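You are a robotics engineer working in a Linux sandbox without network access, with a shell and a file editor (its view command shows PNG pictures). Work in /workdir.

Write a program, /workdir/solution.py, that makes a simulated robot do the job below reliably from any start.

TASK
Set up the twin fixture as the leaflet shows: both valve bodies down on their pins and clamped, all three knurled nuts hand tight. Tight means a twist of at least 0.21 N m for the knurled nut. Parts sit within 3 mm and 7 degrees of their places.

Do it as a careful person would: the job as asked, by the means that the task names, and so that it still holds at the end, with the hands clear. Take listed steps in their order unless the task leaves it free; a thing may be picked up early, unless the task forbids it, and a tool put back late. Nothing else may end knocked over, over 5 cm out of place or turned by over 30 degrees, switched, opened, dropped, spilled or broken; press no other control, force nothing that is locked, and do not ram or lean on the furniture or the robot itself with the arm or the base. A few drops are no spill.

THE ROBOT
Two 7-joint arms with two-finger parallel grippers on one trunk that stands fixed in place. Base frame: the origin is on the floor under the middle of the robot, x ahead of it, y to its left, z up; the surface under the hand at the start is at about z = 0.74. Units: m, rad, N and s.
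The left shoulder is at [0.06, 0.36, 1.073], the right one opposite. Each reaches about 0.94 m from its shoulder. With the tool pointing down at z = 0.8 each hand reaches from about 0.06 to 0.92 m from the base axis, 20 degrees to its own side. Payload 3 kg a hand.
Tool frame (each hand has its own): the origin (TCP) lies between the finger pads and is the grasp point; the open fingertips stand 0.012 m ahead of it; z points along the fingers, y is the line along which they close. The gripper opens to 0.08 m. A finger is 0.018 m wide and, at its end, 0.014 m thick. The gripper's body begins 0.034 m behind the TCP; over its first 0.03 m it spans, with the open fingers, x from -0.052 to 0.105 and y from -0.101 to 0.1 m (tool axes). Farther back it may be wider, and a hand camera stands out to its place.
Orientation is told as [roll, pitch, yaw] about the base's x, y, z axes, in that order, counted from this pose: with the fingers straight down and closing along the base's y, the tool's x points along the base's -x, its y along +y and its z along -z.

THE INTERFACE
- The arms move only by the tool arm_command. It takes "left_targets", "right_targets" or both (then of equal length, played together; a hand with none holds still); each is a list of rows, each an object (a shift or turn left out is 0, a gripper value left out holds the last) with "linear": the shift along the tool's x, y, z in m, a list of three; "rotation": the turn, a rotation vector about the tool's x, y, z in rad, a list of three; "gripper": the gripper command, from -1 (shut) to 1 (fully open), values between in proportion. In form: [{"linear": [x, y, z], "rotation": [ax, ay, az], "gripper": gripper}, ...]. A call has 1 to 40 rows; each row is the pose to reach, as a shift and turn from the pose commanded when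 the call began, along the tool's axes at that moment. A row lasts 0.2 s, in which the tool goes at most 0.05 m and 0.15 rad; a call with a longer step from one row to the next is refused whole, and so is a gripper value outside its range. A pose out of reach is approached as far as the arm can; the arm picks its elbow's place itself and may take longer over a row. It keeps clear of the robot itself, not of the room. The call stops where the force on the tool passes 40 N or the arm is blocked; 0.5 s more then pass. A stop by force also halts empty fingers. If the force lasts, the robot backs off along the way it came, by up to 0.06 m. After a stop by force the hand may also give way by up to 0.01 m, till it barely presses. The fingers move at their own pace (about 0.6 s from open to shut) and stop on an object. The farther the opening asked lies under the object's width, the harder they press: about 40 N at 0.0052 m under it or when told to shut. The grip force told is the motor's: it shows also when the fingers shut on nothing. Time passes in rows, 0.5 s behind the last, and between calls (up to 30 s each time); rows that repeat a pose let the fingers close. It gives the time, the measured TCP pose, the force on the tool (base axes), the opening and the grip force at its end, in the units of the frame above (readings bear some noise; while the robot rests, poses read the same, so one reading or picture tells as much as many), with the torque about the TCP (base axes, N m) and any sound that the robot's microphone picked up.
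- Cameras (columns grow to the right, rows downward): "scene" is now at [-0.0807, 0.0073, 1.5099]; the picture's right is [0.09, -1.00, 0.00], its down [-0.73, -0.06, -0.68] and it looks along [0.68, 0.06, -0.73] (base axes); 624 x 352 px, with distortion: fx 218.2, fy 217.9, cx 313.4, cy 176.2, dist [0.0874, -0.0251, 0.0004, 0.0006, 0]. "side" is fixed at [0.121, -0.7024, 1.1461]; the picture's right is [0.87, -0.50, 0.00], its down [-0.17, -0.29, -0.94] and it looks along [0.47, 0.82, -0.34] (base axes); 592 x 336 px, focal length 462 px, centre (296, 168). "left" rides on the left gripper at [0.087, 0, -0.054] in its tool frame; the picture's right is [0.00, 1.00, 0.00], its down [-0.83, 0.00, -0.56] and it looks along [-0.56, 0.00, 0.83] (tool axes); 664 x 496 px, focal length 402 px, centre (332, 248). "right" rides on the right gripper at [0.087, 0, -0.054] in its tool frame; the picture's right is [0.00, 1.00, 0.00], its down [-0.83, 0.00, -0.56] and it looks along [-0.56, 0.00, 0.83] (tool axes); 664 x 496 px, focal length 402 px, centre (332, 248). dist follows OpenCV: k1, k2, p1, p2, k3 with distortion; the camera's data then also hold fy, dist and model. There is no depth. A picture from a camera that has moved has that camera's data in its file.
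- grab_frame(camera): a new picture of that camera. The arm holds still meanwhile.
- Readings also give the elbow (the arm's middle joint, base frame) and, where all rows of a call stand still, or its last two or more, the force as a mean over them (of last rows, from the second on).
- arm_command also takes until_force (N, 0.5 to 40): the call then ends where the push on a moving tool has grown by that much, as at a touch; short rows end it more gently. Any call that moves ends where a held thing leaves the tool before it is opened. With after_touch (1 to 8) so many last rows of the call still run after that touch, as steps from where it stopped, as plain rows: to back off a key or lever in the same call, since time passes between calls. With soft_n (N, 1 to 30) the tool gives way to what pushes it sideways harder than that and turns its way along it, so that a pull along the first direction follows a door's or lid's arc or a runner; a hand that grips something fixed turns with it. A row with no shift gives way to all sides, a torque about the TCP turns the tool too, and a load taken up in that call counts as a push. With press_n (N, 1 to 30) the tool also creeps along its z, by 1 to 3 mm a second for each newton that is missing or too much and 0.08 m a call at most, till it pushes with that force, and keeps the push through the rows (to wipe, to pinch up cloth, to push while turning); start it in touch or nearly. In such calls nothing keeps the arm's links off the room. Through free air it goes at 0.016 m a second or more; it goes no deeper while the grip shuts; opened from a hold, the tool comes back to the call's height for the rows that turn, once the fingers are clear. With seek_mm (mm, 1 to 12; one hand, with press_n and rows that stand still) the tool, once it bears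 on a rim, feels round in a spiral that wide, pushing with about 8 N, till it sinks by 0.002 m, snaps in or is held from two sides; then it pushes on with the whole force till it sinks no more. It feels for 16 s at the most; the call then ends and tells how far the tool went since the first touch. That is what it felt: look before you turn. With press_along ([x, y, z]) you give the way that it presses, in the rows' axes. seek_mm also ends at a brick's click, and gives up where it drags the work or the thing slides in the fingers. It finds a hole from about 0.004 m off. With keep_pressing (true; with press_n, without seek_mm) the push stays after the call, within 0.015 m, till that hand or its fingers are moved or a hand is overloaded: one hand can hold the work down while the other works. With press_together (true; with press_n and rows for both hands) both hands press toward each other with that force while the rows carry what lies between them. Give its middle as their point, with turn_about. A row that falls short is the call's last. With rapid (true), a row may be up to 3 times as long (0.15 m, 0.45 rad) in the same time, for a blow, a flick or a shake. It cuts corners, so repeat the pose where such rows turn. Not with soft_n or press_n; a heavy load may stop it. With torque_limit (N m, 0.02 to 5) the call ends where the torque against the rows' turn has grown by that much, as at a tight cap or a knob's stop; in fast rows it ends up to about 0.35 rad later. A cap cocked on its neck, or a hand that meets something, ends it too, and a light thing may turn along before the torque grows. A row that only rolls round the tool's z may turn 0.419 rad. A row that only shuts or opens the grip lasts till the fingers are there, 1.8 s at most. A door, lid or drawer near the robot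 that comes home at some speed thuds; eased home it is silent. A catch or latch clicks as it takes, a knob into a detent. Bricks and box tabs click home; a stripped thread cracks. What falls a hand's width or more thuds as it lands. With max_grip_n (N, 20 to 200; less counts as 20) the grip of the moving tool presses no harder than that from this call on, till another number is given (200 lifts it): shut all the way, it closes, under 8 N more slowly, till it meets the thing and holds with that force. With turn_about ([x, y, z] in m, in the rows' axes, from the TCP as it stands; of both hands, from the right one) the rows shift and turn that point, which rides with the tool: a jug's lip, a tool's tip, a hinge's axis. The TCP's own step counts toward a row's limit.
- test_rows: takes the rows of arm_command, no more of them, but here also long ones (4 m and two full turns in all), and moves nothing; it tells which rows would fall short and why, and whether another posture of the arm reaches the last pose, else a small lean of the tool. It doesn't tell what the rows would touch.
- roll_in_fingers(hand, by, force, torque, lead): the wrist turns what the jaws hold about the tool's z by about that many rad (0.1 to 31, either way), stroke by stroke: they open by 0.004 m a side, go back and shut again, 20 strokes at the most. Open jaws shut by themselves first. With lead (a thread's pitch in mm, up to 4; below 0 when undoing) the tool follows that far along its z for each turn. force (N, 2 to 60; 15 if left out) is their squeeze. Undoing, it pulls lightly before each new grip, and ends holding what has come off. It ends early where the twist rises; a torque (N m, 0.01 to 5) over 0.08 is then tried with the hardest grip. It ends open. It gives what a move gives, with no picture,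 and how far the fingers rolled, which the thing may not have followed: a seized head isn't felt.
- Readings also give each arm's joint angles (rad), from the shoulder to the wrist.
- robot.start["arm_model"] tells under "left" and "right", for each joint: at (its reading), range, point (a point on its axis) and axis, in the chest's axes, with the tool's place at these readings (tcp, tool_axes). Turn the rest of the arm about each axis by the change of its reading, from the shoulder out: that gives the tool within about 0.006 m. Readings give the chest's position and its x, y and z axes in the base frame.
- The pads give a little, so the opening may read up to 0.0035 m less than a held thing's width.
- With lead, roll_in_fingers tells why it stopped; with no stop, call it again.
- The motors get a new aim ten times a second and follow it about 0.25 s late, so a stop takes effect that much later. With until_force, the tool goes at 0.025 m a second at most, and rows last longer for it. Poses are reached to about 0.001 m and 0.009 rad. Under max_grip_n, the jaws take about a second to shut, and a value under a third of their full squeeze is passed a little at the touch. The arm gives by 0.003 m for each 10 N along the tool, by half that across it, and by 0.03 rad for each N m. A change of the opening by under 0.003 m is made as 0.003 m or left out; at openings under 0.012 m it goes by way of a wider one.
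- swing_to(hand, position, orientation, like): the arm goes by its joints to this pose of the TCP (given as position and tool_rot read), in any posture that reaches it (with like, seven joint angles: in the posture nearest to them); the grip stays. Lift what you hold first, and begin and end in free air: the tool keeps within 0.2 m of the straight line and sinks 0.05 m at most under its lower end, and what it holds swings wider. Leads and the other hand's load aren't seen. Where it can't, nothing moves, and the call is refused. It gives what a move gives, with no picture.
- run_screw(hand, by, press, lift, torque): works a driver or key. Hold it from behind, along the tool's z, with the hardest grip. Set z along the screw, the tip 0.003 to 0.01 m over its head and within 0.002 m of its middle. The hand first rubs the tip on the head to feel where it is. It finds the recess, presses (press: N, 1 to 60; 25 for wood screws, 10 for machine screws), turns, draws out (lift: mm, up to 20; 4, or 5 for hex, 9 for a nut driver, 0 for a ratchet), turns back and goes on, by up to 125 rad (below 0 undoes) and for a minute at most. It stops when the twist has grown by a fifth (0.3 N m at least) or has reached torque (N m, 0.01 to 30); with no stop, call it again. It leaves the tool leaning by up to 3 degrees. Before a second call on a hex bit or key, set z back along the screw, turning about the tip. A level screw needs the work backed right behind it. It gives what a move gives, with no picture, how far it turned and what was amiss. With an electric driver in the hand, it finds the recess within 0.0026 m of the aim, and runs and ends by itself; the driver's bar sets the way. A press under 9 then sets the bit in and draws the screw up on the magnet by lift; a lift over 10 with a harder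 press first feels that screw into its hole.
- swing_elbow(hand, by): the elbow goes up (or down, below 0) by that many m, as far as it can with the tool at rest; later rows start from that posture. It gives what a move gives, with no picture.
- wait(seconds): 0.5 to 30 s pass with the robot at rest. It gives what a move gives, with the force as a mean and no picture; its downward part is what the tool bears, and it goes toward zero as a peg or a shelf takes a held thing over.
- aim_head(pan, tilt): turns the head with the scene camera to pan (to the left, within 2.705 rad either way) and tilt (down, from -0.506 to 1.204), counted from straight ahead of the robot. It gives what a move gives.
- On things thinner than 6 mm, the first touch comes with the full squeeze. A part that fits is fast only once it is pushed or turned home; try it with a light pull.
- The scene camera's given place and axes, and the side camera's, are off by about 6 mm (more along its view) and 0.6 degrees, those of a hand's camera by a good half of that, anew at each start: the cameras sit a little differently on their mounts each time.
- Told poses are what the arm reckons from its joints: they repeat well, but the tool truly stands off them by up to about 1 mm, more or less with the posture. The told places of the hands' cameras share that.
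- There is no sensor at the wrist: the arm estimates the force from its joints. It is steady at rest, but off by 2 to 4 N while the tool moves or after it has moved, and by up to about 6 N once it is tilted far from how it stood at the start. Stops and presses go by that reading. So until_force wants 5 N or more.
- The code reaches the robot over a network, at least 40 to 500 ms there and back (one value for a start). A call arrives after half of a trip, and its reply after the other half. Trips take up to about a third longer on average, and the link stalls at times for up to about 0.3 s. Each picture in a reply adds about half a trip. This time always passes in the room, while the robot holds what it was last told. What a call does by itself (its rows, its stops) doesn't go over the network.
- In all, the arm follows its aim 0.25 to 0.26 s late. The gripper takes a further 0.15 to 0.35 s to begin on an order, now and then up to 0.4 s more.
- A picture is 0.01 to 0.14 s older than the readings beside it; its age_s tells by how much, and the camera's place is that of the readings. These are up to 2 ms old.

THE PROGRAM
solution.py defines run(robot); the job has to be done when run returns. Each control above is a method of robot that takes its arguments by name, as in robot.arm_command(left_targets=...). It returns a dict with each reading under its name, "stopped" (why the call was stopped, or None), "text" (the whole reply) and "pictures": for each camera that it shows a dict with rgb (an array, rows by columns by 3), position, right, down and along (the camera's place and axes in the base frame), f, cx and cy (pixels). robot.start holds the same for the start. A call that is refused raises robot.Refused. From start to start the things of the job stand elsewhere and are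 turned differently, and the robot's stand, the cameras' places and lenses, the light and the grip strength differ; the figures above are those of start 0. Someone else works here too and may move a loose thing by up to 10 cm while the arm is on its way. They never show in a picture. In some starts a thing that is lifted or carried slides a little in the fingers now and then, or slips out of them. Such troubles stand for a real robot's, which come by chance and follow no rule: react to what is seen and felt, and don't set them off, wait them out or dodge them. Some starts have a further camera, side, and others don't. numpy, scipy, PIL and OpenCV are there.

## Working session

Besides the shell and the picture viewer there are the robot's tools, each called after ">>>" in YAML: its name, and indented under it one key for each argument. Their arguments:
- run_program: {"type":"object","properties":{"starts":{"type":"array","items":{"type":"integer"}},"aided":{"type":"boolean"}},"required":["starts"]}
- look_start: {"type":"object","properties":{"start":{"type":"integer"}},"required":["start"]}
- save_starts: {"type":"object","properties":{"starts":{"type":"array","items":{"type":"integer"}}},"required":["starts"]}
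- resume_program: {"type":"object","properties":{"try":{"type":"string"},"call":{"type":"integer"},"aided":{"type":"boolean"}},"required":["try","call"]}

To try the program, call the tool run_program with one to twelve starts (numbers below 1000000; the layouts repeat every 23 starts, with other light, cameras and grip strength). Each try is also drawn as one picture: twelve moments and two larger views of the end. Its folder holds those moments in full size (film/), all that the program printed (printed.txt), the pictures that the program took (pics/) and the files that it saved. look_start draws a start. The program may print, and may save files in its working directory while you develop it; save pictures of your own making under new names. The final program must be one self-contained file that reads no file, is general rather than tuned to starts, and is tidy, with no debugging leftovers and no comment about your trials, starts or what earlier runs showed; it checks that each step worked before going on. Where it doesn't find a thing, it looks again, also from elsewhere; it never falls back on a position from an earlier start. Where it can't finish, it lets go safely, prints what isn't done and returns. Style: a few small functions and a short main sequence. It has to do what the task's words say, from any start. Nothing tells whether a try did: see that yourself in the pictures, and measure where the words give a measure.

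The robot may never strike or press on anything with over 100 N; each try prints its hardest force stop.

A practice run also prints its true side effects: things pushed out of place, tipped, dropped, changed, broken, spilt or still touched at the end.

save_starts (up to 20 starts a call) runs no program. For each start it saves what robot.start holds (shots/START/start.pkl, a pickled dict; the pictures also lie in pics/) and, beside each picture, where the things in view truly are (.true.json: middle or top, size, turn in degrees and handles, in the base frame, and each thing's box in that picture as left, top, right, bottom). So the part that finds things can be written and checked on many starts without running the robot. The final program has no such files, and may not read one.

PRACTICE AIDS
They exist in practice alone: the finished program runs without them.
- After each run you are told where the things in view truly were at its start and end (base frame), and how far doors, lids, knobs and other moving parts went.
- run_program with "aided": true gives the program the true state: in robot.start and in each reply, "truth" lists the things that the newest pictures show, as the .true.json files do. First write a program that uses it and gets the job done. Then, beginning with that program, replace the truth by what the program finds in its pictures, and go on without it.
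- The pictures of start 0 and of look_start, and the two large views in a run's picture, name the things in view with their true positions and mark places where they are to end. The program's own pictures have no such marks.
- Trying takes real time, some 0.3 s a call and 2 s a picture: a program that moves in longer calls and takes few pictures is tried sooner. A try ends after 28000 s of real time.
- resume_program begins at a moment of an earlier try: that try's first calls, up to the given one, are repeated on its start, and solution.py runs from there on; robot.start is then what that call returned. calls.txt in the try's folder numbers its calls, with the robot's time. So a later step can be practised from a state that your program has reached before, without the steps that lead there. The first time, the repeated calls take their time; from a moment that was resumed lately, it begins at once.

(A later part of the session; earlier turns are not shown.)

```bash
cd /workdir && cat src/a_core.py src/b_vision.py
```

```text
"""Sets up the twin fixture in the leaflet's order: pins, valve bodies, heel posts, clamps, washers, nuts.

Parts are found by fitting their outlines in the hand cameras, which are first calibrated on the fixture's
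holes. Poses are 4 x 4 matrices in the base frame; a part's own origin is the middle of its foot.
"""
from collections import namedtuple
from dataclasses import dataclass
from functools import cache, cached_property
from itertools import combinations, cycle, product

import cv2
import numpy as np
from scipy.ndimage import map_coordinates
from scipy.optimize import least_squares
from scipy.spatial.transform import Rotation

MM = 0.001
QUARTER = np.pi / 2
inv, norm = np.linalg.inv, np.linalg.norm


class Failed(Exception):
    """A step did not work out."""


# ---------------------------------------------------------------- poses

def shift(x=0.0, y=0.0, z=0.0):
    pose = np.eye(4)
    pose[:3, 3] = x, y, z
    return pose


def turn(x=0.0, y=0.0, z=0.0):
    pose = np.eye(4)
    pose[:3, :3] = cv2.Rodrigues(np.array([x, y, z], float))[0]
    return pose


def twist(six):
    return shift(*six[:3]) @ turn(*six[3:6])


def apply(pose, points):
    return points @ pose[:3, :3].T + pose[:3, 3]


def rotvec(pose):
    return Rotation.from_matrix(pose[:3, :3]).as_rotvec()


def about(point, motion):
    return shift(*point) @ motion @ shift(*-np.asarray(point))


def raised(pose, height):
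    return shift(z=height) @ pose


def heading(vector):
    return np.arctan2(vector[..., 1], vector[..., 0])


def apart(pose, other):
    """How far two poses are apart; a turn counts by what it does about 0.1 m from its axis."""
    return norm((pose - other) * [0.07, 0.07, 0.07, 1], axis=(-2, -1))


def wrap(angle):
    return (angle + np.pi) % (2 * np.pi) - np.pi


def spins(count):
    return np.array([turn(z=2 * np.pi * i / count) for i in range(count)])


SAME, DOWN = np.eye(4), turn(y=np.pi)


def tool_pose(point, yaw, pitch=0.0):
    """The tool at a point; a positive pitch raises its camera."""
    return shift(*point) @ turn(z=yaw) @ turn(y=pitch) @ DOWN


# ---------------------------------------------------------------- the things (sizes in mm)

def ring(diameter, z, x=0, y=0):
    angles = np.linspace(0, 2 * np.pi, 32, endpoint=False)
    return MM * np.c_[x + diameter / 2 * np.cos(angles), y + diameter / 2 * np.sin(angles), np.full(32, z)]


def lathe(*profile, y=0):
    return np.vstack([ring(*step, y=y) for step in profile])


def prism(width, *profile):
    return MM * np.array([[x, y, z] for x, z in profile for y in (-width / 2, width / 2)])


def block(length, width, low, high):
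    return prism(width, *product((-length / 2, length / 2), (low, high)))


def lattice(*axes):
    return MM * np.array(list(product(*axes)))


def bores(low, high, *holes):
    return [(ring(d, z, x, y), way) for d, x, y in holes for z, way in ((high, 1), (low, -1))]


FLIPPED, ON_END, ON_SIDE = turn(x=np.pi), turn(y=-QUARTER), turn(x=QUARTER)


@dataclass(eq=False)
class Kind:
    name: str
    solids: list                # convex pieces
    marks: list = ()            # flat outlines, each with the way it faces (+1 up, -1 down)
    grips: list = ()            # best first: the axis to close along, the width, the spot's x and z, its depth in the jaws
    entry: float = 0            # how far above its seat it first meets the fixture
    colour: str = ''
    hue: float = 0              # how far its edges show in hue rather than in brightness
    shiny: bool = False         # its sides mirror the bench, so only its marks show
    tumbles: tuple = ()         # the other ways it can lie than upright
    symmetry: int = 0           # like turns about its axis; 0 if round
    reversible: bool = False    # both ends are alike

    def __post_init__(self):
        self.points = np.vstack(self.solids)
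        self.cloud = lattice(*np.linspace(self.points.min(0), self.points.max(0), 6).T / MM)
        self.height = self.points[:, 2].max()
        self.middle = np.array([0, 0, self.height / 2])


X, Y, Z = turn(z=QUARTER), SAME, turn(x=QUARTER)
PIN = Kind('locating pin',
           [lathe((5.6, 0), (7.9, 2.3), (7.9, 12)), lathe((17, 12), (17.9, 12.5), (17.9, 21.5), (17, 22)),
            lathe((7.9, 22), (7.9, 31.7), (5.6, 34))],
           grips=[(Y, 7.9, 0, 30, 7), (Y, 7.9, 0, 32, 7), (Y, 17.9, 0, 21, 8.5), (Y, 7.9, 0, 32, 9), (Z, 34, 4, 17, 6)],
           entry=12, colour='yellow', hue=0.75, tumbles=(ON_END,), reversible=True)
POST = Kind('heel post',
            [lathe((6.4, 0), (7.8, 1), (7.8, 12)), lathe((15.7, 12), (15.7, 41.8)), lathe((6, 42), (6, 47), (4, 49))],
            grips=[(Y, 15.7, 0, 32, 7), (Y, 15.7, 0, 32, 10), (Y, 15.7, 0, 31, 11.5), (Y, 15.7, 0, 20, 7), (Z, 49, 4, 24.5, 6)],
            entry=12, colour='red', tumbles=(ON_END,))
BODY = Kind('valve body', [block(70, 50, 0, 20)],
            [(block(69.8, 49.8, 19.9, 19.9), 1)] + bores(0, 20, (8.6, -22, 0), (8.6, 22, 0), (12, 0, -12), (12, 0, 12)),
            grips=[(Y, 50, 0, 11, 7), (X, 70, 0, 11, 7), (Y, 50, 15, 11, 7)], entry=12, shiny=True, symmetry=2)
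STRAP = Kind('strap clamp', [prism(25.6, (-35, 0), (-35, 12), (19, 12), (35, 5.2), (35, 0))],
             bores(0, 12, (9.4, 7, 0), (7, -23, 0)),
             grips=[(Y, 25.6, 0, 7, 7), (Y, 25.6, 0, 8, 10), (Y, 25.6, -24, 8, 8), (Y, 25.6, 20, 8, 8),
                    (X, 70, 0, 4, 9.5), (X, 70, 0, 4, 13), (Z, 12, -8, 6, 5)],
             entry=26, colour='blue', hue=0.5, tumbles=(FLIPPED, ON_SIDE, inv(ON_SIDE)), symmetry=1)
BRIDGE = Kind('bridge clamp', [block(47.7, 25.7, 5.2, 17), block(28.5, 25.7, 0, 5.2)], bores(0, 17, (9.4, 0, 0)),
              grips=[(Y, 25.7, 0, 11, 7.5), (Y, 25.7, 0, 11, 11), (Y, 25.7, 14, 11, 8), (X, 47.7, 0, 11, 7.5), (Z, 17, 0, 8.5, 5)],
              entry=31, colour='yellow', hue=0.5, tumbles=(FLIPPED, ON_SIDE, ON_END), symmetry=2)
WASHER = Kind('washer', [lathe((22.8, 0.4), (22.8, 4.6))], bores(0.6, 4.4, (9, 0, 0)),
              grips=[(Y, 22.8, 0, 2.5, 8), (Y, 22.8, 0, 2.5, 10.3), (Y, 22.8, 4, 2.5, 10.3)], entry=9, reversible=True)
NUT = Kind('knurled nut', [lathe((18, 0), (18, 8)), lathe((29.6, 8.5), (29.6, 18.5))], bores(1, 17.8, (7.8, 0, 0)),
           grips=[(Y, 29.6, 0, 13.5, 4.5), (Y, 29.6, 0, 13.5, 8), (Y, 29.6, 0, 13.5, 11), (Z, 18.5, 0, 9.2, 7)],
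           entry=2, colour='dark', tumbles=(FLIPPED, ON_END))
KINDS = (PIN, BODY, POST, BRIDGE, STRAP, WASHER, NUT)

# The fixture's origin is the middle of its top; its y runs along the studs.
HOLES = [(8.3, 0, y) for y in (-134, -72, -28, 28, 72, 134)]
SCREWS = [(12.8, x, y) for x in (-40, 40) for y in (-148, 148)]
STUDS = (-104, 0, 104)
PLATE = Kind('fixture', [block(112, 324, -20, 0)] + [lathe((9, 0), (9, 56), y=y) for y in STUDS],
             [(ring(d, 0, x, y), 1) for d, x, y in HOLES + SCREWS], shiny=True)

# The white strips behind the open fingers' pads, on the side that the camera sees, in the tool's frame turned ACROSS.
BACKING = Kind('fingertips', [block(18, 108, -9, 9)],
               [(apply(shift(-1.5 * MM, y * MM), block(15.6, 4.6, 9.2, 9.2)), 1) for y in (-51.6, 51.6)], shiny=True)
ACROSS = turn(y=QUARTER)

# The leaflet's steps: each part with its seat on the fixture (y, z and turn).
STEPS = ([(PIN, y, -12, 0) for y in (-72, -28, 28, 72)] + [(BODY, y, 10, QUARTER) for y in (-50.6, 50.6)]
         + [(POST, y, -12, 0) for y in (-134, 134)]
         + [(BRIDGE, 0, 25, QUARTER), (STRAP, -111, 30, QUARTER), (STRAP, 111, 30, -QUARTER)]
         + [(WASHER, y, 42, 0) for y in STUDS] + [(NUT, y, 47, 0) for y in STUDS])

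# A washer is let go on its stud and a nut is set on the stud's tip, so far above their seats.
LET_GO = {WASHER: 5 * MM, NUT: 7.8 * MM}

# The leaflet leans back from the front edge of its foot; the washers wait on a board's pegs.
LEAFLET = [apply(shift(x * MM), block(10, 432, 0, min(8 + 1.75 * x, 265))) for x in range(2, 200, 10)]
PEGS = (-60, 0, 60)
BOARD = [block(62, 196, 0, 12)] + [lathe((20, 0), (20, 20.5), y=y) for y in PEGS]


@dataclass(eq=False)
class Part:
    kind: Kind
    pose: np.ndarray
    score: float = 1.0

    @property
    def middle(self):
        return apply(self.pose, self.kind.middle)

    @property
    def solids(self):
        return [apply(self.pose, solid) for solid in self.kind.solids]

    def distance(self, other):
        return norm(self.middle - other.middle)

    def lean(self, other):
        """The angle between the two poses, as far as it shows."""
        axes = (self.pose[:3, :3] * other.pose[:3, :3]).sum(0)
        upward = abs(axes[2]) if self.kind.reversible else axes[2]
        forward = (1, axes[0], abs(axes[0]))[self.kind.symmetry]
        return np.arccos(np.clip(min(upward, forward), -1, 1))

    def matches(self, other, distance=4 * MM, angle=0.3):
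        return self.kind is other.kind and self.distance(other) < distance and self.lean(other) < angle


def resting(kind, attitude, point):
    """The pose of a part that lies on a level top with its middle over the point."""
    pose = attitude @ shift(*-kind.middle)
    return shift(point[0], point[1], point[2] - apply(pose, kind.points)[:, 2].min()) @ pose


# ---------------------------------------------------------------- pictures

CAMERA = np.array([[0, -0.8268, -0.5625, 0.0867], [1, 0, 0, 0], [0, -0.5625, 0.8268, -0.0538], [0, 0, 0, 1]])
ON_BENCH = (0.02, 0.02, 0, 0, 0, 0.3)


def disc(size):
    return cv2.getStructuringElement(cv2.MORPH_ELLIPSE, (size, size))


def hull(pixels):
    return cv2.convexHull(pixels.astype(np.float32))


def paint(image, pixels, value=1):
    cv2.fillConvexPoly(image, np.round(hull(pixels) * 16).astype(np.int32), value, shift=4)


def pad_boxes(width):
    """The two fingertips at an opening, in the tool's frame."""
    return [apply(shift(y=side * (width / 2 + 7 * MM)), block(18, 14, -6, 12)) for side in (-1, 1)]


@dataclass
class Calibration:
    mount: np.ndarray           # how the camera sits off its told place on the hand
    base: np.ndarray            # how the arm's reckoning is off the other arm's
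    bench_colour: np.ndarray = None


class View:
    """A picture of a hand's camera, taken with the fingers this wide apart."""

    def __init__(self, picture, width, calibration):
        axes = np.array([picture['right'], picture['down'], picture['along']]).T
        self.told = shift(*picture['position']) @ turn(*Rotation.from_matrix(axes).as_rotvec())
        self.rgb = cv2.GaussianBlur(np.asarray(picture['rgb'], np.float32), (0, 0), 0.7)
        self.f, self.centre = picture['f'], np.array([picture['cx'], picture['cy']]) - 0.5
        self.size = np.array(self.rgb.shape[1::-1])
        self.width = width
        self.correct(calibration)

    def correct(self, calibration):
        self.tool, self.camera = calibration.base @ self.told @ inv(CAMERA), calibration.base @ self.told @ calibration.mount
        self.to_camera, self.eye, self.calibration = inv(self.camera), self.camera[:3, 3], calibration

    def project(self, points):
        local = apply(self.to_camera, np.atleast_2d(points))
        return self.centre + self.f * local[:, :2] / np.maximum(local[:, 2:], 0.01)

    def on_level(self, pixels, z):
        """Where the rays through these pixels meet the height z."""
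        pixels = np.atleast_2d(pixels)
        rays = np.c_[(pixels - self.centre) / self.f, np.ones(len(pixels))] @ self.camera[:3, :3].T
        return self.eye + rays * (z - self.eye[2]) / np.minimum(rays[:, 2:], -0.01)

    def shows(self, pixels, margin=3):
        return ((pixels > margin) & (pixels < self.size - 1 - margin)).all(axis=1)

    def cover(self, solids):
        """The mask of the pixels that these convex solids take up."""
        mask = np.zeros(self.rgb.shape[:2], np.uint8)
        for solid in solids:
            paint(mask, self.project(solid))
        return mask

    @cached_property
    def free(self):
        """The mask of the pixels that the fingers leave free."""
        pads = pad_boxes(self.width)
        roots = [np.vstack([pad[::2], pad + [0, np.sign(pad[0, 1]) * 14 * MM, -30 * MM]]) for pad in pads]
        return 1 - cv2.dilate(self.cover([apply(self.tool, solid) for solid in pads + roots]), disc(13))

    def sees(self, points):
        pixels = self.project(points)
        return self.shows(pixels, 0).all() and self.free[tuple(pixels.astype(int).T[::-1])].all()

    @cached_property
    def masks(self):
        """The pixels sorted by their colour against the bench's own green."""
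        image = cv2.GaussianBlur(self.rgb, (0, 0), 0.8) / self.calibration.bench_colour + 0.02
        red, light, blue = image[..., 0] / image[..., 1], image[..., 1], image[..., 2] / image[..., 1]
        masks = {'red': (red > 2.0) & (blue > 0.7), 'yellow': (blue < 0.84) & (red > 1.08), 'blue': blue > 1.38}
        plain = ~(masks['red'] | masks['yellow'] | masks['blue'])
        masks['dark'] = plain & ((blue > 1.055) & (light < 1.3) | (light < 0.36))
        masks['bench'] = plain & (red < 1.12) & (abs(blue - 1) < 0.08) & (light > 0.3)
        return {name: cv2.morphologyEx(mask.astype(np.uint8), cv2.MORPH_CLOSE, disc(3)) & self.free for name, mask in masks.items()}


def outline(view, kind, pose):
    """Points along the edges that a part shows, with the edges' normals in the picture."""
    eye = apply(inv(pose), view.eye)
    solids = [] if kind.shiny else kind.solids
    shapes = [apply(pose, s) for s in solids + [m for m, way in kind.marks if way * (eye[2] - m[0, 2]) > 0.015]]
    flat = [view.project(shape) for shape in shapes]
    points, normals = [np.empty((0, 3))], [np.empty((0, 2))]
    for index, (shape, pixels) in enumerate(zip(shapes, flat)):
        loop = cv2.convexHull(pixels.astype(np.float32), returnPoints=False).ravel()
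        loop = np.r_[loop, loop[0]]
        steps = np.diff(pixels[loop], axis=0)
        lengths = np.r_[0, np.cumsum(norm(steps, axis=1))]
        at = np.linspace(0, lengths[-1], int(np.clip(lengths[-1] / 2, 12, 150)), endpoint=False)
        along = steps[np.searchsorted(lengths, at, 'right').clip(1, len(steps)) - 1]
        spots = np.c_[tuple(np.interp(at, lengths, shape[loop, axis]) for axis in range(3))]
        others = [hull(flat[i]) for i in range(len(solids)) if i != index and index < len(solids)]
        free = [all(cv2.pointPolygonTest(h, tuple(p), True) < -0.7 for h in others) for p in view.project(spots)]
        points.append(spots[free])
        normals.append((along[:, ::-1] * [1, -1] / (norm(along, axis=1, keepdims=True) + 1e-9))[free])
    return np.vstack(points), np.vstack(normals)


def hidden(view, points, boxes):
    """Which points lie behind any of the boxes, which are square to the tool."""
    to_tool = inv(view.tool)
    eye, rays = apply(to_tool, view.eye), (points - view.eye) @ to_tool[:3, :3].T + 1e-12
    behind = np.zeros(len(points), bool)
    for box in boxes:
        near, far = np.sort([(box.min(0) - 0.4 * MM - eye) / rays, (box.max(0) + 0.4 * MM - eye) / rays], axis=0)
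        behind |= (near.max(1) < far.min(1)) & (near.max(1) < 1)
    return behind


def edges(view, kind, pose, reach):
    """For each outline point in sight: the point, its normal, the nearest strong edge, and whether there is one."""
    points, normals = outline(view, kind, pose)
    pixels = view.project(points)
    seen = view.shows(pixels) & ((kind is BACKING) | ~hidden(view, points, pad_boxes(view.width)))
    points, normals, pixels = points[seen], normals[seen], pixels[seen]
    offsets = np.arange(-reach - 0.5, reach + 0.6, 0.25)
    probes = pixels[:, None] + offsets[:, None] * normals[:, None]
    colours = np.stack([map_coordinates(view.rgb[..., c], probes.T[::-1], order=1, mode='nearest').T for c in range(3)], -1)
    light = colours.sum(2, keepdims=True) + 30
    shades = np.dstack([(1 - kind.hue) * colours / np.sqrt(light.mean(1, keepdims=True)), 27 * kind.hue * colours / light])
    slope = norm(shades[:, 4:] - shades[:, :-4], axis=2)
    offsets = offsets[2:-2]
    best = (slope * np.exp(-0.5 * (offsets / reach) ** 2)).argmax(1)
    peak = slope[np.arange(len(best)), best]
    weights = np.maximum(slope - 0.7 * peak[:, None], 0) * (abs(offsets - offsets[best, None]) <= 1.5)
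    found = (weights * offsets).sum(1) / (weights.sum(1) + 1e-9)
    return points, normals, pixels + found[:, None] * normals, (peak > 0.3) & (abs(found) < reach - 0.3)


def fit(views, kind, pose, slack=ON_BENCH, axes=SAME, reaches=(5, 3, 2)):
    """Moves a pose till its outline lies on the pictures' edges; gives it and the share of the outline that does.

    slack is how far it may be off along and about the given axes.
    """
    frame = shift(*apply(pose, kind.middle)) @ turn(*rotvec(axes))
    slack, moved = np.array(slack, float), np.zeros(6)
    posed = lambda six: frame @ twist(six) @ inv(frame) @ pose
    for reach in reaches:
        found = [(view, *edges(view, kind, posed(moved), reach)) for view in views]
        to_part, sharp = inv(posed(moved)), np.concatenate([entry[4] for entry in found])
        if sharp.sum() < 12:
            return pose, 0.0

        def misses(six):
            motion = posed(six) @ to_part
            return np.concatenate([((v.project(apply(motion, p)) - q) * n).sum(1) for v, p, n, q, _ in found])[sharp]

        miss = misses(moved)
        slopes = np.array([(misses(moved + 1e-5 * unit) - miss) / 1e-5 * s for unit, s in zip(np.eye(6), slack)]).T
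        step, so_far = np.zeros(6), moved / np.maximum(slack, 1e-12)
        for scale in np.geomspace(reach / 2, 0.5, 6):
            weighted = slopes.T * 0.2 / (1 + ((miss + slopes @ step) / scale) ** 2)
            step = -np.linalg.solve(weighted @ slopes + np.eye(6), weighted @ miss + so_far)
        moved = moved + step * slack
    return posed(moved), float((abs(misses(moved)) < 0.8).sum() / len(sharp))


def spots(view, contrasts=(0.66,)):
    """The middles of the small, round, dark spots in a picture: holes and screw heads."""
    grey, found = view.rgb.mean(2) + 1, []
    against = grey / cv2.morphologyEx(grey, cv2.MORPH_CLOSE, disc(31))
    for contrast in contrasts:
        for contour in cv2.findContours((against < contrast).astype(np.uint8), cv2.RETR_LIST, cv2.CHAIN_APPROX_NONE)[0]:
            if len(contour) >= 8:
                middle, (short, long), _ = cv2.fitEllipse(contour)
                oval = cv2.contourArea(contour) > 0.68 * short * long and 2.5 < short and long < min(45, 3 * short)
                if oval and all(norm(np.subtract(middle, other)) > 1.5 for other in found):
                    found.append(middle)
    return np.reshape(found, (-1, 2))


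def find_plate(view, z):
    """The fixture's pose at about this height that explains most dark spots in a picture, and about how many."""
    pattern, marks, best = MM * np.array([(x, y, 0) for _, x, y in HOLES + SCREWS]), spots(view), (None, 0)
    for holes in (view.on_level(marks, z + off * MM) for off in range(-12, 13, 4)):
        for (a, b), (c, d) in product(combinations(holes[np.argsort(holes[:, 1])], 2), combinations(pattern[:len(HOLES)], 2)):
            if abs(norm(b - a) - (d - c)[1]) < 2 * MM:
                pose = shift(*(a + b) / 2) @ turn(z=heading(b - a) - QUARTER) @ shift(*-(c + d) / 2)
                misses = norm(apply(pose, pattern)[:, None] - holes, axis=2).min(1)
                best = max(best, (pose, np.exp(-(misses / (4 * MM)) ** 2).sum()), key=lambda entry: entry[1])
    return best


def landmarks(view, kind, pose, slack, reaches):
    """If a thing shows near this pose: the view, and points on the thing's edges with their normals and pixels."""
    pose, score = fit([view], kind, pose, np.repeat(slack, 3), reaches=reaches)
    points, normals, pixels, sharp = edges(view, kind, pose, 2)
    return [(view, apply(inv(pose), points[sharp]), normals[sharp], pixels[sharp])] if score > 0.45 else []


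def solve_mount(views, plate):
    """The camera mount and the fixture's pose that agree best with these pictures of its holes and of the fingertips."""
    def fixture(x):
        return plate @ twist([*x[6:9], 0, 0, x[9]])

    def misses(x):
        for view in views:
            view.correct(Calibration(twist(x[:6]), SAME))
        seen = [(fixture(x), *entry) for entry in holes] + [(entry[0].tool @ ACROSS, *entry) for entry in tips]
        return np.concatenate([((view.project(apply(pose, p)) - q) * n).sum(1) for pose, view, p, n, q in seen] + [x[:6] * 100])

    x = np.zeros(10)
    for anchors in ([], views[::3], views[::3]):
        tips = sum((landmarks(view, BACKING, view.tool @ ACROSS, (2 * MM, 0), (8, 4, 2)) for view in anchors), [])
        found = [(view, *find_plate(view, plate[2, 3])) for view in views]
        holes = sum((landmarks(view, PLATE, pose, (5 * MM, 0.02), (5, 3, 2)) for view, pose, count in found
                     if count > 4 and apart(pose, plate) < 0.04), [])
        if len(holes) < 3:
            raise Failed('the fixture shows in too few pictures to calibrate on')
        x = least_squares(misses, x, loss='soft_l1', f_scale=0.5, x_scale=MM).x
        error = np.median(abs(misses(x)))
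    solve_mount.dbg = (x, holes, tips, error)
    if error > 0.8:
        raise Failed('the camera could not be calibrated')
    return twist(x[:6]), fixture(x)


def bench_colour(views, fixture):
    points = apply(fixture, lattice(range(-220, 120, 20), range(-500, 500, 20), [-20]))
    points = points[abs(apply(inv(fixture), points)[:, :2] / [0.09, 0.2]).max(1) > 1]
    return np.median([view.rgb[tuple(view.project(point)[0, ::-1].astype(int))]
                      for view in views for point in points if view.sees(point)], axis=0)


# ---------------------------------------------------------------- finding parts

def blob_guesses(view, kind, contour, z, bears):
    """For each way a part can lie, the pose whose shape is most like a blob of its colour."""
    x, y, width, height = cv2.boundingRect(contour)
    corner = np.array([x - width // 2, y - height // 2])
    blob = cv2.fillPoly(np.zeros((2 * height, 2 * width), np.uint8), [contour - corner], 1)
    middle = np.argwhere(blob).mean(0)[::-1] + corner

    def likeness(pose):
        shape = np.zeros_like(blob)
        for solid in kind.solids:
            paint(shape, view.project(apply(pose, solid)) - corner)
        return (shape & blob).sum() / (shape | blob).sum()

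    for rest in (SAME, *kind.tumbles):
        level = apply(resting(kind, rest, (0, 0, z)), kind.middle)[2]
        point = np.r_[view.on_level(middle, level)[0, :2], z]
        if bears(point) and likeness(resting(kind, rest, point)) > 0.15:
            turns = 1 if kind.symmetry == 0 and abs(rest[2, 2]) > 0.9 else 24
            pose = max((resting(kind, spin @ rest, point) for spin in spins(turns)), key=likeness)
            if likeness(pose) > 0.5:
                yield pose
                if turns > 1 and not kind.reversible:
                    yield about(point, turn(z=np.pi)) @ pose


def guesses(view, kind, marks, ground, z, bears):
    """Rough poses on a top at height z, from coloured blobs and from holes."""
    if kind.colour:
        for contour in cv2.findContours(view.masks[kind.colour] & ground, cv2.RETR_EXTERNAL, cv2.CHAIN_APPROX_SIMPLE)[0]:
            if 60 < cv2.contourArea(contour) < 40000:
                yield from blob_guesses(view, kind, contour, z, bears)
    holes = view.on_level(marks, z + kind.height - MM) * [1, 1, 0] + [0, 0, z]
    holes = holes[bears(holes)]
    if kind in (WASHER, NUT):
        yield from (shift(*hole) for hole in holes)
    if kind is BODY:
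        for (a, b), (spacing, yaw) in product(combinations(holes, 2), ((44 * MM, 0), (24 * MM, QUARTER))):
            if abs(norm(b - a) - spacing) < 2 * MM and (norm(holes - (a + b) / 2, axis=1) < 24 * MM).sum() >= 3:
                yield shift(*(a + b) / 2) @ turn(z=heading(b - a) + yaw)


def colour_match(view, part):
    """How well a part's shape agrees with the patch of its colour, from 0 to 1."""
    if not part.kind.colour:
        return 1.0
    shape = view.cover(part.solids) & view.free
    patch = view.masks[part.kind.colour] & cv2.dilate(shape, np.ones((2 * int(np.sqrt(shape.sum()) / 6) + 1,) * 2))
    return min(1.0, (shape & patch).sum() / max((shape | patch).sum(), 1) / (0.6 if part.kind is NUT else 0.85))


def sighting(view, kind, pose):
    """Fits a guess to a picture and scores it; a part is upright unless it clearly isn't."""
    if not view.sees(apply(pose, kind.middle)) or colour_match(view, Part(kind, pose)) < 0.3:
        return Part(kind, pose, 0.0)
    part = Part(kind, *fit([view], kind, pose, reaches=(5, 3, 2) if kind.colour else (2.5, 2)))
    part.score *= colour_match(view, part) * (1.0 if pose[2, 2] > 0.9 else 0.9)
    return part


def vote(views, seen):
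    """The parts that the pictures agree on, best first; each explains away other sightings of its pixels."""
    def support(part):
        scores = [max((other.score for other in found if part.matches(other)), default=0) for found in seen]
        return sum(scores) / sum(score > 0 or view.sees(apply(part.pose, part.kind.points)) for view, score in zip(views, scores))

    parts = []
    while any(seen):
        best = max((part for found in seen for part in found), key=lambda part: support(part) + 0.01 * part.score)
        parts.append(Part(best.kind, best.pose, support(best)))
        shapes = [hull(view.project(np.vstack(best.solids))) for view in views]
        seen = [[part for part in found if cv2.pointPolygonTest(shape, tuple(view.project(part.middle)[0]), True) < -3]
                for view, shape, found in zip(views, shapes, seen)]
    return [part for part in parts if part.score > 0.25]
```

```bash
cd /workdir && cat src/c_bench.py src/d_arm.py
```

```text
# ---------------------------------------------------------------- the bench

CELL, CORNER, CELLS = 2 * MM, np.array([0.1, -0.9]), (540, 940)
LEVELS = np.array([0, 12, 20.5]) * MM               # of the tops that a part can lie on, above the bench
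WORK_AREA = apply(shift(x=0.055), block(600, 1320, -20, -20))
Maps = namedtuple('Maps', 'tight roomy wide brink')     # things' heights with three margins; the bench's edge zone


def cells(points):
    index = np.clip(np.round((points[..., :2] - CORNER) / CELL).astype(int), 0, np.array(CELLS) - 1)
    return index[..., 0], index[..., 1]


def relief(solids):
    """A map of the solids' heights."""
    heights = np.zeros(CELLS, np.float32)
    for solid in sorted(solids, key=lambda solid: solid[:, 2].max()):
        paint(heights, ((solid[:, :2] - CORNER) / CELL)[:, ::-1], solid[:, 2].max())
    return heights


def chart(views, z):
    """A map of where something else than the bare bench shows, from 0 to 1."""
    grid = np.c_[CORNER + CELL * np.indices(CELLS).reshape(2, -1).T, np.full(np.prod(CELLS), z)]
    seen, bare = np.zeros((2, *CELLS), np.float32)
    for view in views:
        pixels = view.project(grid).astype(np.float32).reshape(*CELLS, 2)
        seen += cv2.remap(view.free, pixels, None, cv2.INTER_NEAREST)
        bare += cv2.remap(view.masks['bench'], pixels, None, cv2.INTER_NEAREST)
    return np.clip(1.5 - 3 * bare / np.maximum(seen, 1), 0, 1)


def find_shape(covered, area, shape, surround, yaws, z):
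    """The pose of the patch in the area that is most like a shape with bare bench round it."""
    reach = int(norm(surround, axis=1).max() / CELL) + 1
    best = (0.0, None)
    for yaw in np.radians(yaws):
        inner, outer = np.zeros((2, 2 * reach + 1, 2 * reach + 1), np.float32)
        for mask, corners in ((inner, shape), (outer, surround)):
            paint(mask, apply(turn(z=yaw), corners)[:, 1::-1] / CELL + reach)
        rim = outer * (1 - inner)
        likeness = cv2.filter2D(covered, -1, inner / inner.sum() - rim / rim.sum()) * area
        point = CORNER + CELL * np.array(np.unravel_index(likeness.argmax(), CELLS))
        best = max(best, (likeness.max(), shift(*point, z) @ turn(z=yaw)), key=lambda entry: entry[0])
    return [best[1]] if best[0] > 0.45 else []


class Bench:
    """What stands where: the fixture, the leaflet, the parts, and the heights of all else."""

    def __init__(self, fixture, views, placed):
        self.fixture, self.z = fixture, fixture[2, 3] - 20 * MM
        self.area = relief([apply(fixture, WORK_AREA)]) > 0
        self.loose, self.placed = [], placed
        plate = relief(Part(PLATE, fixture).solids[:1])
        covered = chart(views, self.z) * (plate == 0)
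        leaflets = find_shape(covered, self.area, lattice((0, 36), (-212, 212), [0]), lattice((-12, 36), (-232, 232), [0]), range(-30, 31), self.z)
        if not leaflets:
            raise Failed('the leaflet is not in sight')
        boards = find_shape(covered, self.area, block(50, 184, 0, 0), block(74, 208, 0, 0), range(-90, 90, 2), self.z)
        self.leaflet = [apply(pose, solid) for pose in leaflets for solid in LEAFLET]
        known = np.maximum(plate, relief(self.leaflet + [apply(pose, solid) for pose in boards for solid in BOARD]))
        self.ground = np.maximum(known, self.z)
        self.notice(views)
        pegs = [Part(WASHER, pose @ shift(0, y * MM, LEVELS[-1]), 0.3) for pose in boards for y in PEGS]
        if self.lacks(WASHER):
            self.loose += [peg for peg in pegs if not any(peg.matches(part, 15 * MM) for part in self.loose)]
        explained = cv2.dilate(np.maximum(known, relief(self.solids())), disc(9)) > 0
        clutter = cv2.morphologyEx(((covered > 0.5) & ~explained).astype(np.uint8), cv2.MORPH_OPEN, disc(11))
        self.ground = np.maximum(self.ground, cv2.dilate(clutter, disc(3)) * np.float32(self.z + LEVELS[-1]))

    def solids(self, without=None):
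        return [solid for part in [Part(PLATE, self.fixture)] + self.loose + self.placed if part is not without for solid in part.solids]

    def heights(self, without=None):
        heights = np.maximum(self.ground, relief(self.solids(without)))
        brink = cv2.dilate(np.uint8(~self.area), np.ones((71, 71)))
        return Maps(*(cv2.dilate(heights, margin) for margin in (disc(3), disc(7), np.ones((41, 41)))), brink)

    def bears(self, points):
        """Whether a part can lie at these points."""
        return self.area[cells(points)] & (abs(self.ground[cells(points)] - points[..., 2]) < 2 * MM)

    def lacks(self, kind):
        return sum(part.kind is kind for part in self.loose + self.placed) < sum(step[0] is kind for step in STEPS)

    def of(self, kind):
        return [part for part in self.loose if part.kind is kind]

    def forget(self, *parts):
        self.loose = [part for part in self.loose if not any(part.matches(other, 15 * MM, np.inf) for other in parts)]

    def sightings(self, view, expected=()):
        """The loose parts that one picture may show."""
        ground = view.free & (1 - view.cover(self.leaflet + [solid for part in self.placed for solid in part.solids]))
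        marks = spots(view, (0.5, 0.65, 0.8))
        marks = marks[map_coordinates(ground, marks.T[::-1], order=0) > 0]
        tried = [sighting(view, kind, pose) for kind, z in product(KINDS, self.z + LEVELS)
                 for pose in guesses(view, kind, marks, ground, z, self.bears)]
        tried += [sighting(view, part.kind, part.pose) for part in expected]
        return [part for part in tried if part.score > 0.45]

    def notice(self, views):
        """Adds the loose parts in these pictures that aren't known yet."""
        for part in vote(views, [self.sightings(view) for view in views]):
            new = all(other.distance(part) > 15 * MM for other in self.of(part.kind))
            if new and (part.score > 0.65 or self.lacks(part.kind)):
                self.loose.append(part)


# ---------------------------------------------------------------- the arms

OPEN = 80 * MM
FINGER = np.vstack([lattice((-9, 0, 9), ys, [z]) for ys, z in (((0, 7, 14), 12), ([17], -6), ([20], -18), ([27], -34))])
HAND = np.vstack([lattice(np.linspace(-16, 16, 4), np.linspace(-102, 102, 15), [-34]),
                  lattice((-27, 27), np.linspace(-102, 102, 15), (-45, -70, -95)),
                  lattice((-52, -40), (-30, -15, 0, 15, 30), (-41, -61, -81)),
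                  lattice((45, 65, 85), (-45, -30, -15, 0, 15, 30, 45), [-44]),
                  lattice([106], (-45, -30, -15, 0, 15, 30, 45), (-66, -85)),
                  ring(176, -110)[::2], ring(176, -135)[::2]])
UPPER_ARM, FOREARM, WRIST, WRIST_OFFSET, WRIST_RADIUS = 0.327, 0.393, 0.207, 0.088, 0.075
READINGS = ('position', 'tool_rot', 'width', 'wrist_torque')


def yaw_of(poses):
    return heading(poses[..., 1]) - QUARTER


def gaps(poses, points, heights):
    """For each pose, the least height of its points above the map."""
    world = points @ poses[..., :3, :3].swapaxes(-1, -2) + poses[..., None, :3, 3]
    return (world[..., 2] - heights[cells(world)]).min(-1)


class Hand:
    """An arm with its gripper and camera."""

    def __init__(self, robot, name):
        self.robot, self.name, self.side = robot, name, 1 if name == 'left' else -1
        self.shoulder = robot.start['chest position'] + np.array([0.06, 0.36 * self.side, 0])
        self.home = tool_pose((0.35, 0.58 * self.side, 1.08), 0)
        self.calibration, self.shunned = Calibration(SAME, SAME), []
        self.note(robot.start)

    def note(self, reply):
        """Takes in a reply's readings; gives the reason if the call was stopped."""
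        position, angles, self.width, self.torque = (reply[f'{self.name}_{key}'] for key in READINGS)
        attitude = turn(*Rotation.from_euler('xyz', angles).as_rotvec())
        self.pose = self.reading = self.calibration.base @ shift(*position) @ attitude @ DOWN
        return reply['stopped']

    def look(self):
        view = View(self.robot.grab_frame(camera=self.name)['pictures'][self.name], self.width, self.calibration)
        self.pose = view.tool
        return view

    def calibrate(self, mount, base, views, fixture):
        self.calibration, self.pose = Calibration(mount, base), base @ inv(self.calibration.base) @ self.pose
        for view in views:
            view.correct(self.calibration)
        self.calibration.bench_colour = bench_colour(views, fixture)

    def holds(self, width):
        return -3.5 * MM < self.width - width < 1.5 * MM

    # What the arm can do

    def bearing(self, poses):
        """The yaw at which the wrist's roll is in the middle of its range."""
        return heading(poses[..., :3, 3] - self.shoulder) - self.side * np.pi / 4

    def wrist(self, poses):
        """The places of the last joint and of the forearm's end."""
        along = poses[..., :3, 2]
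        joint = poses[..., :3, 3] - WRIST * along
        across = np.cross(along, np.cross(self.shoulder - joint, along))
        return joint, joint + WRIST_OFFSET * across / norm(across, axis=-1, keepdims=True)

    def stretch(self, poses):
        return norm(self.wrist(poses)[1] - self.shoulder, axis=-1)

    def strain(self, poses):
        """How awkward the poses are for this arm; infinite where it can't take them."""
        stretch, lean = self.stretch(poses), np.arccos(np.clip(-poses[..., 2, 2], -1, 1))
        roll = abs(wrap(yaw_of(poses) - self.bearing(poses)))
        able = (stretch > 0.22) & (stretch < 0.715) & (lean < 1.15) & (roll < 2.65)
        able &= (abs(poses[..., 2, 1]) < 0.15) & (self.side * poses[..., 1, 3] > -0.28)
        for pose in self.shunned:
            able &= apart(poses, pose) > 0.025
        cost = 3 * lean * (1 + lean) + ((roll + 0.5 * lean) / 2.2) ** 4 + 2500 * np.maximum(stretch - 0.68, 0) ** 2
        return np.where(able, cost + 6 * self.bent_back(poses), np.inf)

    def bent_back(self, poses):
        """Whether the wrist has to bend outward from the forearm to about its limit."""
        line = self.wrist(poses)[1] - self.shoulder
        length = norm(line, axis=-1)
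        forearm = np.arccos(np.minimum((FOREARM ** 2 + length ** 2 - UPPER_ARM ** 2) / (2 * FOREARM * length), 1))
        return np.arccos((line * poses[..., :3, 2]).sum(-1) / length) < forearm - 0.33

    def room(self, poses, openings, finger_map, maps):
        """How far the fingers, and the rest of the hand, are above what lies under them."""
        finger = FINGER + np.multiply.outer(openings, [0, 0.5, 0])[..., None, :]
        wrist = np.stack(self.wrist(poses), -2)
        wrist = (wrist[..., 2] - WRIST_RADIUS - maps.wide[cells(wrist)]).min(-1)
        return (gaps(poses, np.concatenate([finger, finger * [1, -1, 1]], -2), finger_map),
                np.minimum(gaps(poses, HAND, maps.roomy), wrist))

    def reaches(self, *corners):
        rows = self.rows(self.sweep([self.pose, *corners], 0.2, 0.6))
        return 'fall short' not in self.robot.test_rows(**rows)['text']

    # Moves

    def sweep(self, corners, step, angle=0.13):
        """The poses along straight lines between the corners, with the wrist's roll kept in its range."""
        def state(pose):
            yaw = self.bearing(pose) + wrap(yaw_of(pose) - self.bearing(pose))
            return np.r_[pose[:3, 3], yaw, rotvec(turn(z=-yaw) @ pose @ DOWN)]

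        poses = []
        for start, end in zip(map(state, corners), map(state, corners[1:])):
            way = end - start
            count = int(max(norm(way[:3]) / step, (abs(way[3]) + norm(way[4:])) / angle)) + 1
            poses += [shift(*s[:3]) @ turn(z=s[3]) @ turn(*s[4:]) @ DOWN for s in np.linspace(start, end, count + 1)[1:]]
        return poses

    def rows(self, poses, opening=None):
        grip = {} if opening is None else {'gripper': float(np.clip(2 * opening / OPEN - 1, -1, 1))}
        steps = inv(self.pose) @ np.array(poses)
        return {f'{self.name}_targets': [{'linear': s[:3, 3].tolist(), 'rotation': rotvec(s).tolist(), **grip} for s in steps]}

    def play(self, poses, opening=None, **options):
        """Plays a row for each pose; gives the reason if the arm was stopped."""
        for first in range(0, len(poses), 40):
            some = poses[first:first + 40]
            stopped = self.note(self.robot.arm_command(**self.rows(some, opening), **options))
            if stopped or apart(self.reading, some[-1]) > 10 * MM:
                return stopped or 'the arm fell short'
            if apart(self.reading, some[-1]) < 2.5 * MM:
                self.pose = some[-1]
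        return None

    def move(self, *corners, opening=None, step=0.045):
        """Goes through free air."""
        stopped = self.play(self.sweep([self.pose, *corners], step), opening)
        if stopped:
            raise Failed(stopped)

    def feel(self, *corners, step=2 * MM, force=8):
        """Goes slowly; tells whether it stopped at a touch."""
        return bool(self.play(self.sweep([self.pose, *corners], step), until_force=force))

    def grip(self, opening):
        self.play([self.pose], opening, max_grip_n=40)

    def route(self, corners, maps, load, opening):
        """The cost and the poses of a way that climbs over things in ramps; a load is kept low and over bare bench."""
        poses = np.array([corners[0], *self.sweep(corners, 14 * MM, 0.064)])
        gap, under = np.min(self.room(poses, opening, maps.roomy, maps), 0), cells(poses[:, :3, 3])
        if load is None:
            lift, toll = np.maximum(20 * MM - gap, 0), 0
        else:
            lift = 15 * MM - np.minimum(gap, gaps(poses, load, maps.roomy))
            toll = 2 * (maps.roomy[under] - maps.roomy.min()) + 0.03 * maps.brink[under]
        way = np.r_[0, np.cumsum(norm(np.diff(poses[:, :2, 3], axis=0), axis=1))]
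        poses[:, 2, 3] = (poses[:, 2, 3] + lift - np.maximum(abs(way - way[:, None]) - 15 * MM, 0)).max(1)
        return (0.02 + toll + (self.stretch(poses) > 0.715)) @ np.gradient(way) + 0.1 * poses[:, 2, 3].max(), poses

    def travel(self, end, maps, load=None, opening=None):
        """Goes up, over and down to a pose, where need be by way of places nearer to the robot."""
        ways = ([self.pose, shift(-first) @ self.pose, shift(-last) @ end, end] for first, last in product((0, 0.1, 0.17), repeat=2))
        routes = (self.route(corners, maps, load, max(self.width, opening or 0)) for corners in ways)
        poses = min(routes, key=lambda route: route[0])[1]
        self.move(poses[0], *poses[::2], poses[-1], end, opening=opening)

    def lookout(self, point, distance, pitch, yaw):
        """The pose from which the camera looks at a point, or as near to that as the arm reaches."""
        pose = tool_pose(point, yaw * self.side, pitch) @ shift(*-apply(CAMERA, np.array([0, 0, distance])))
        inward = (self.shoulder - point) * [1, 1, 0]
        while self.stretch(pose) > 0.69:
            pose = shift(*5 * MM * inward / norm(inward)) @ pose
        return pose
```

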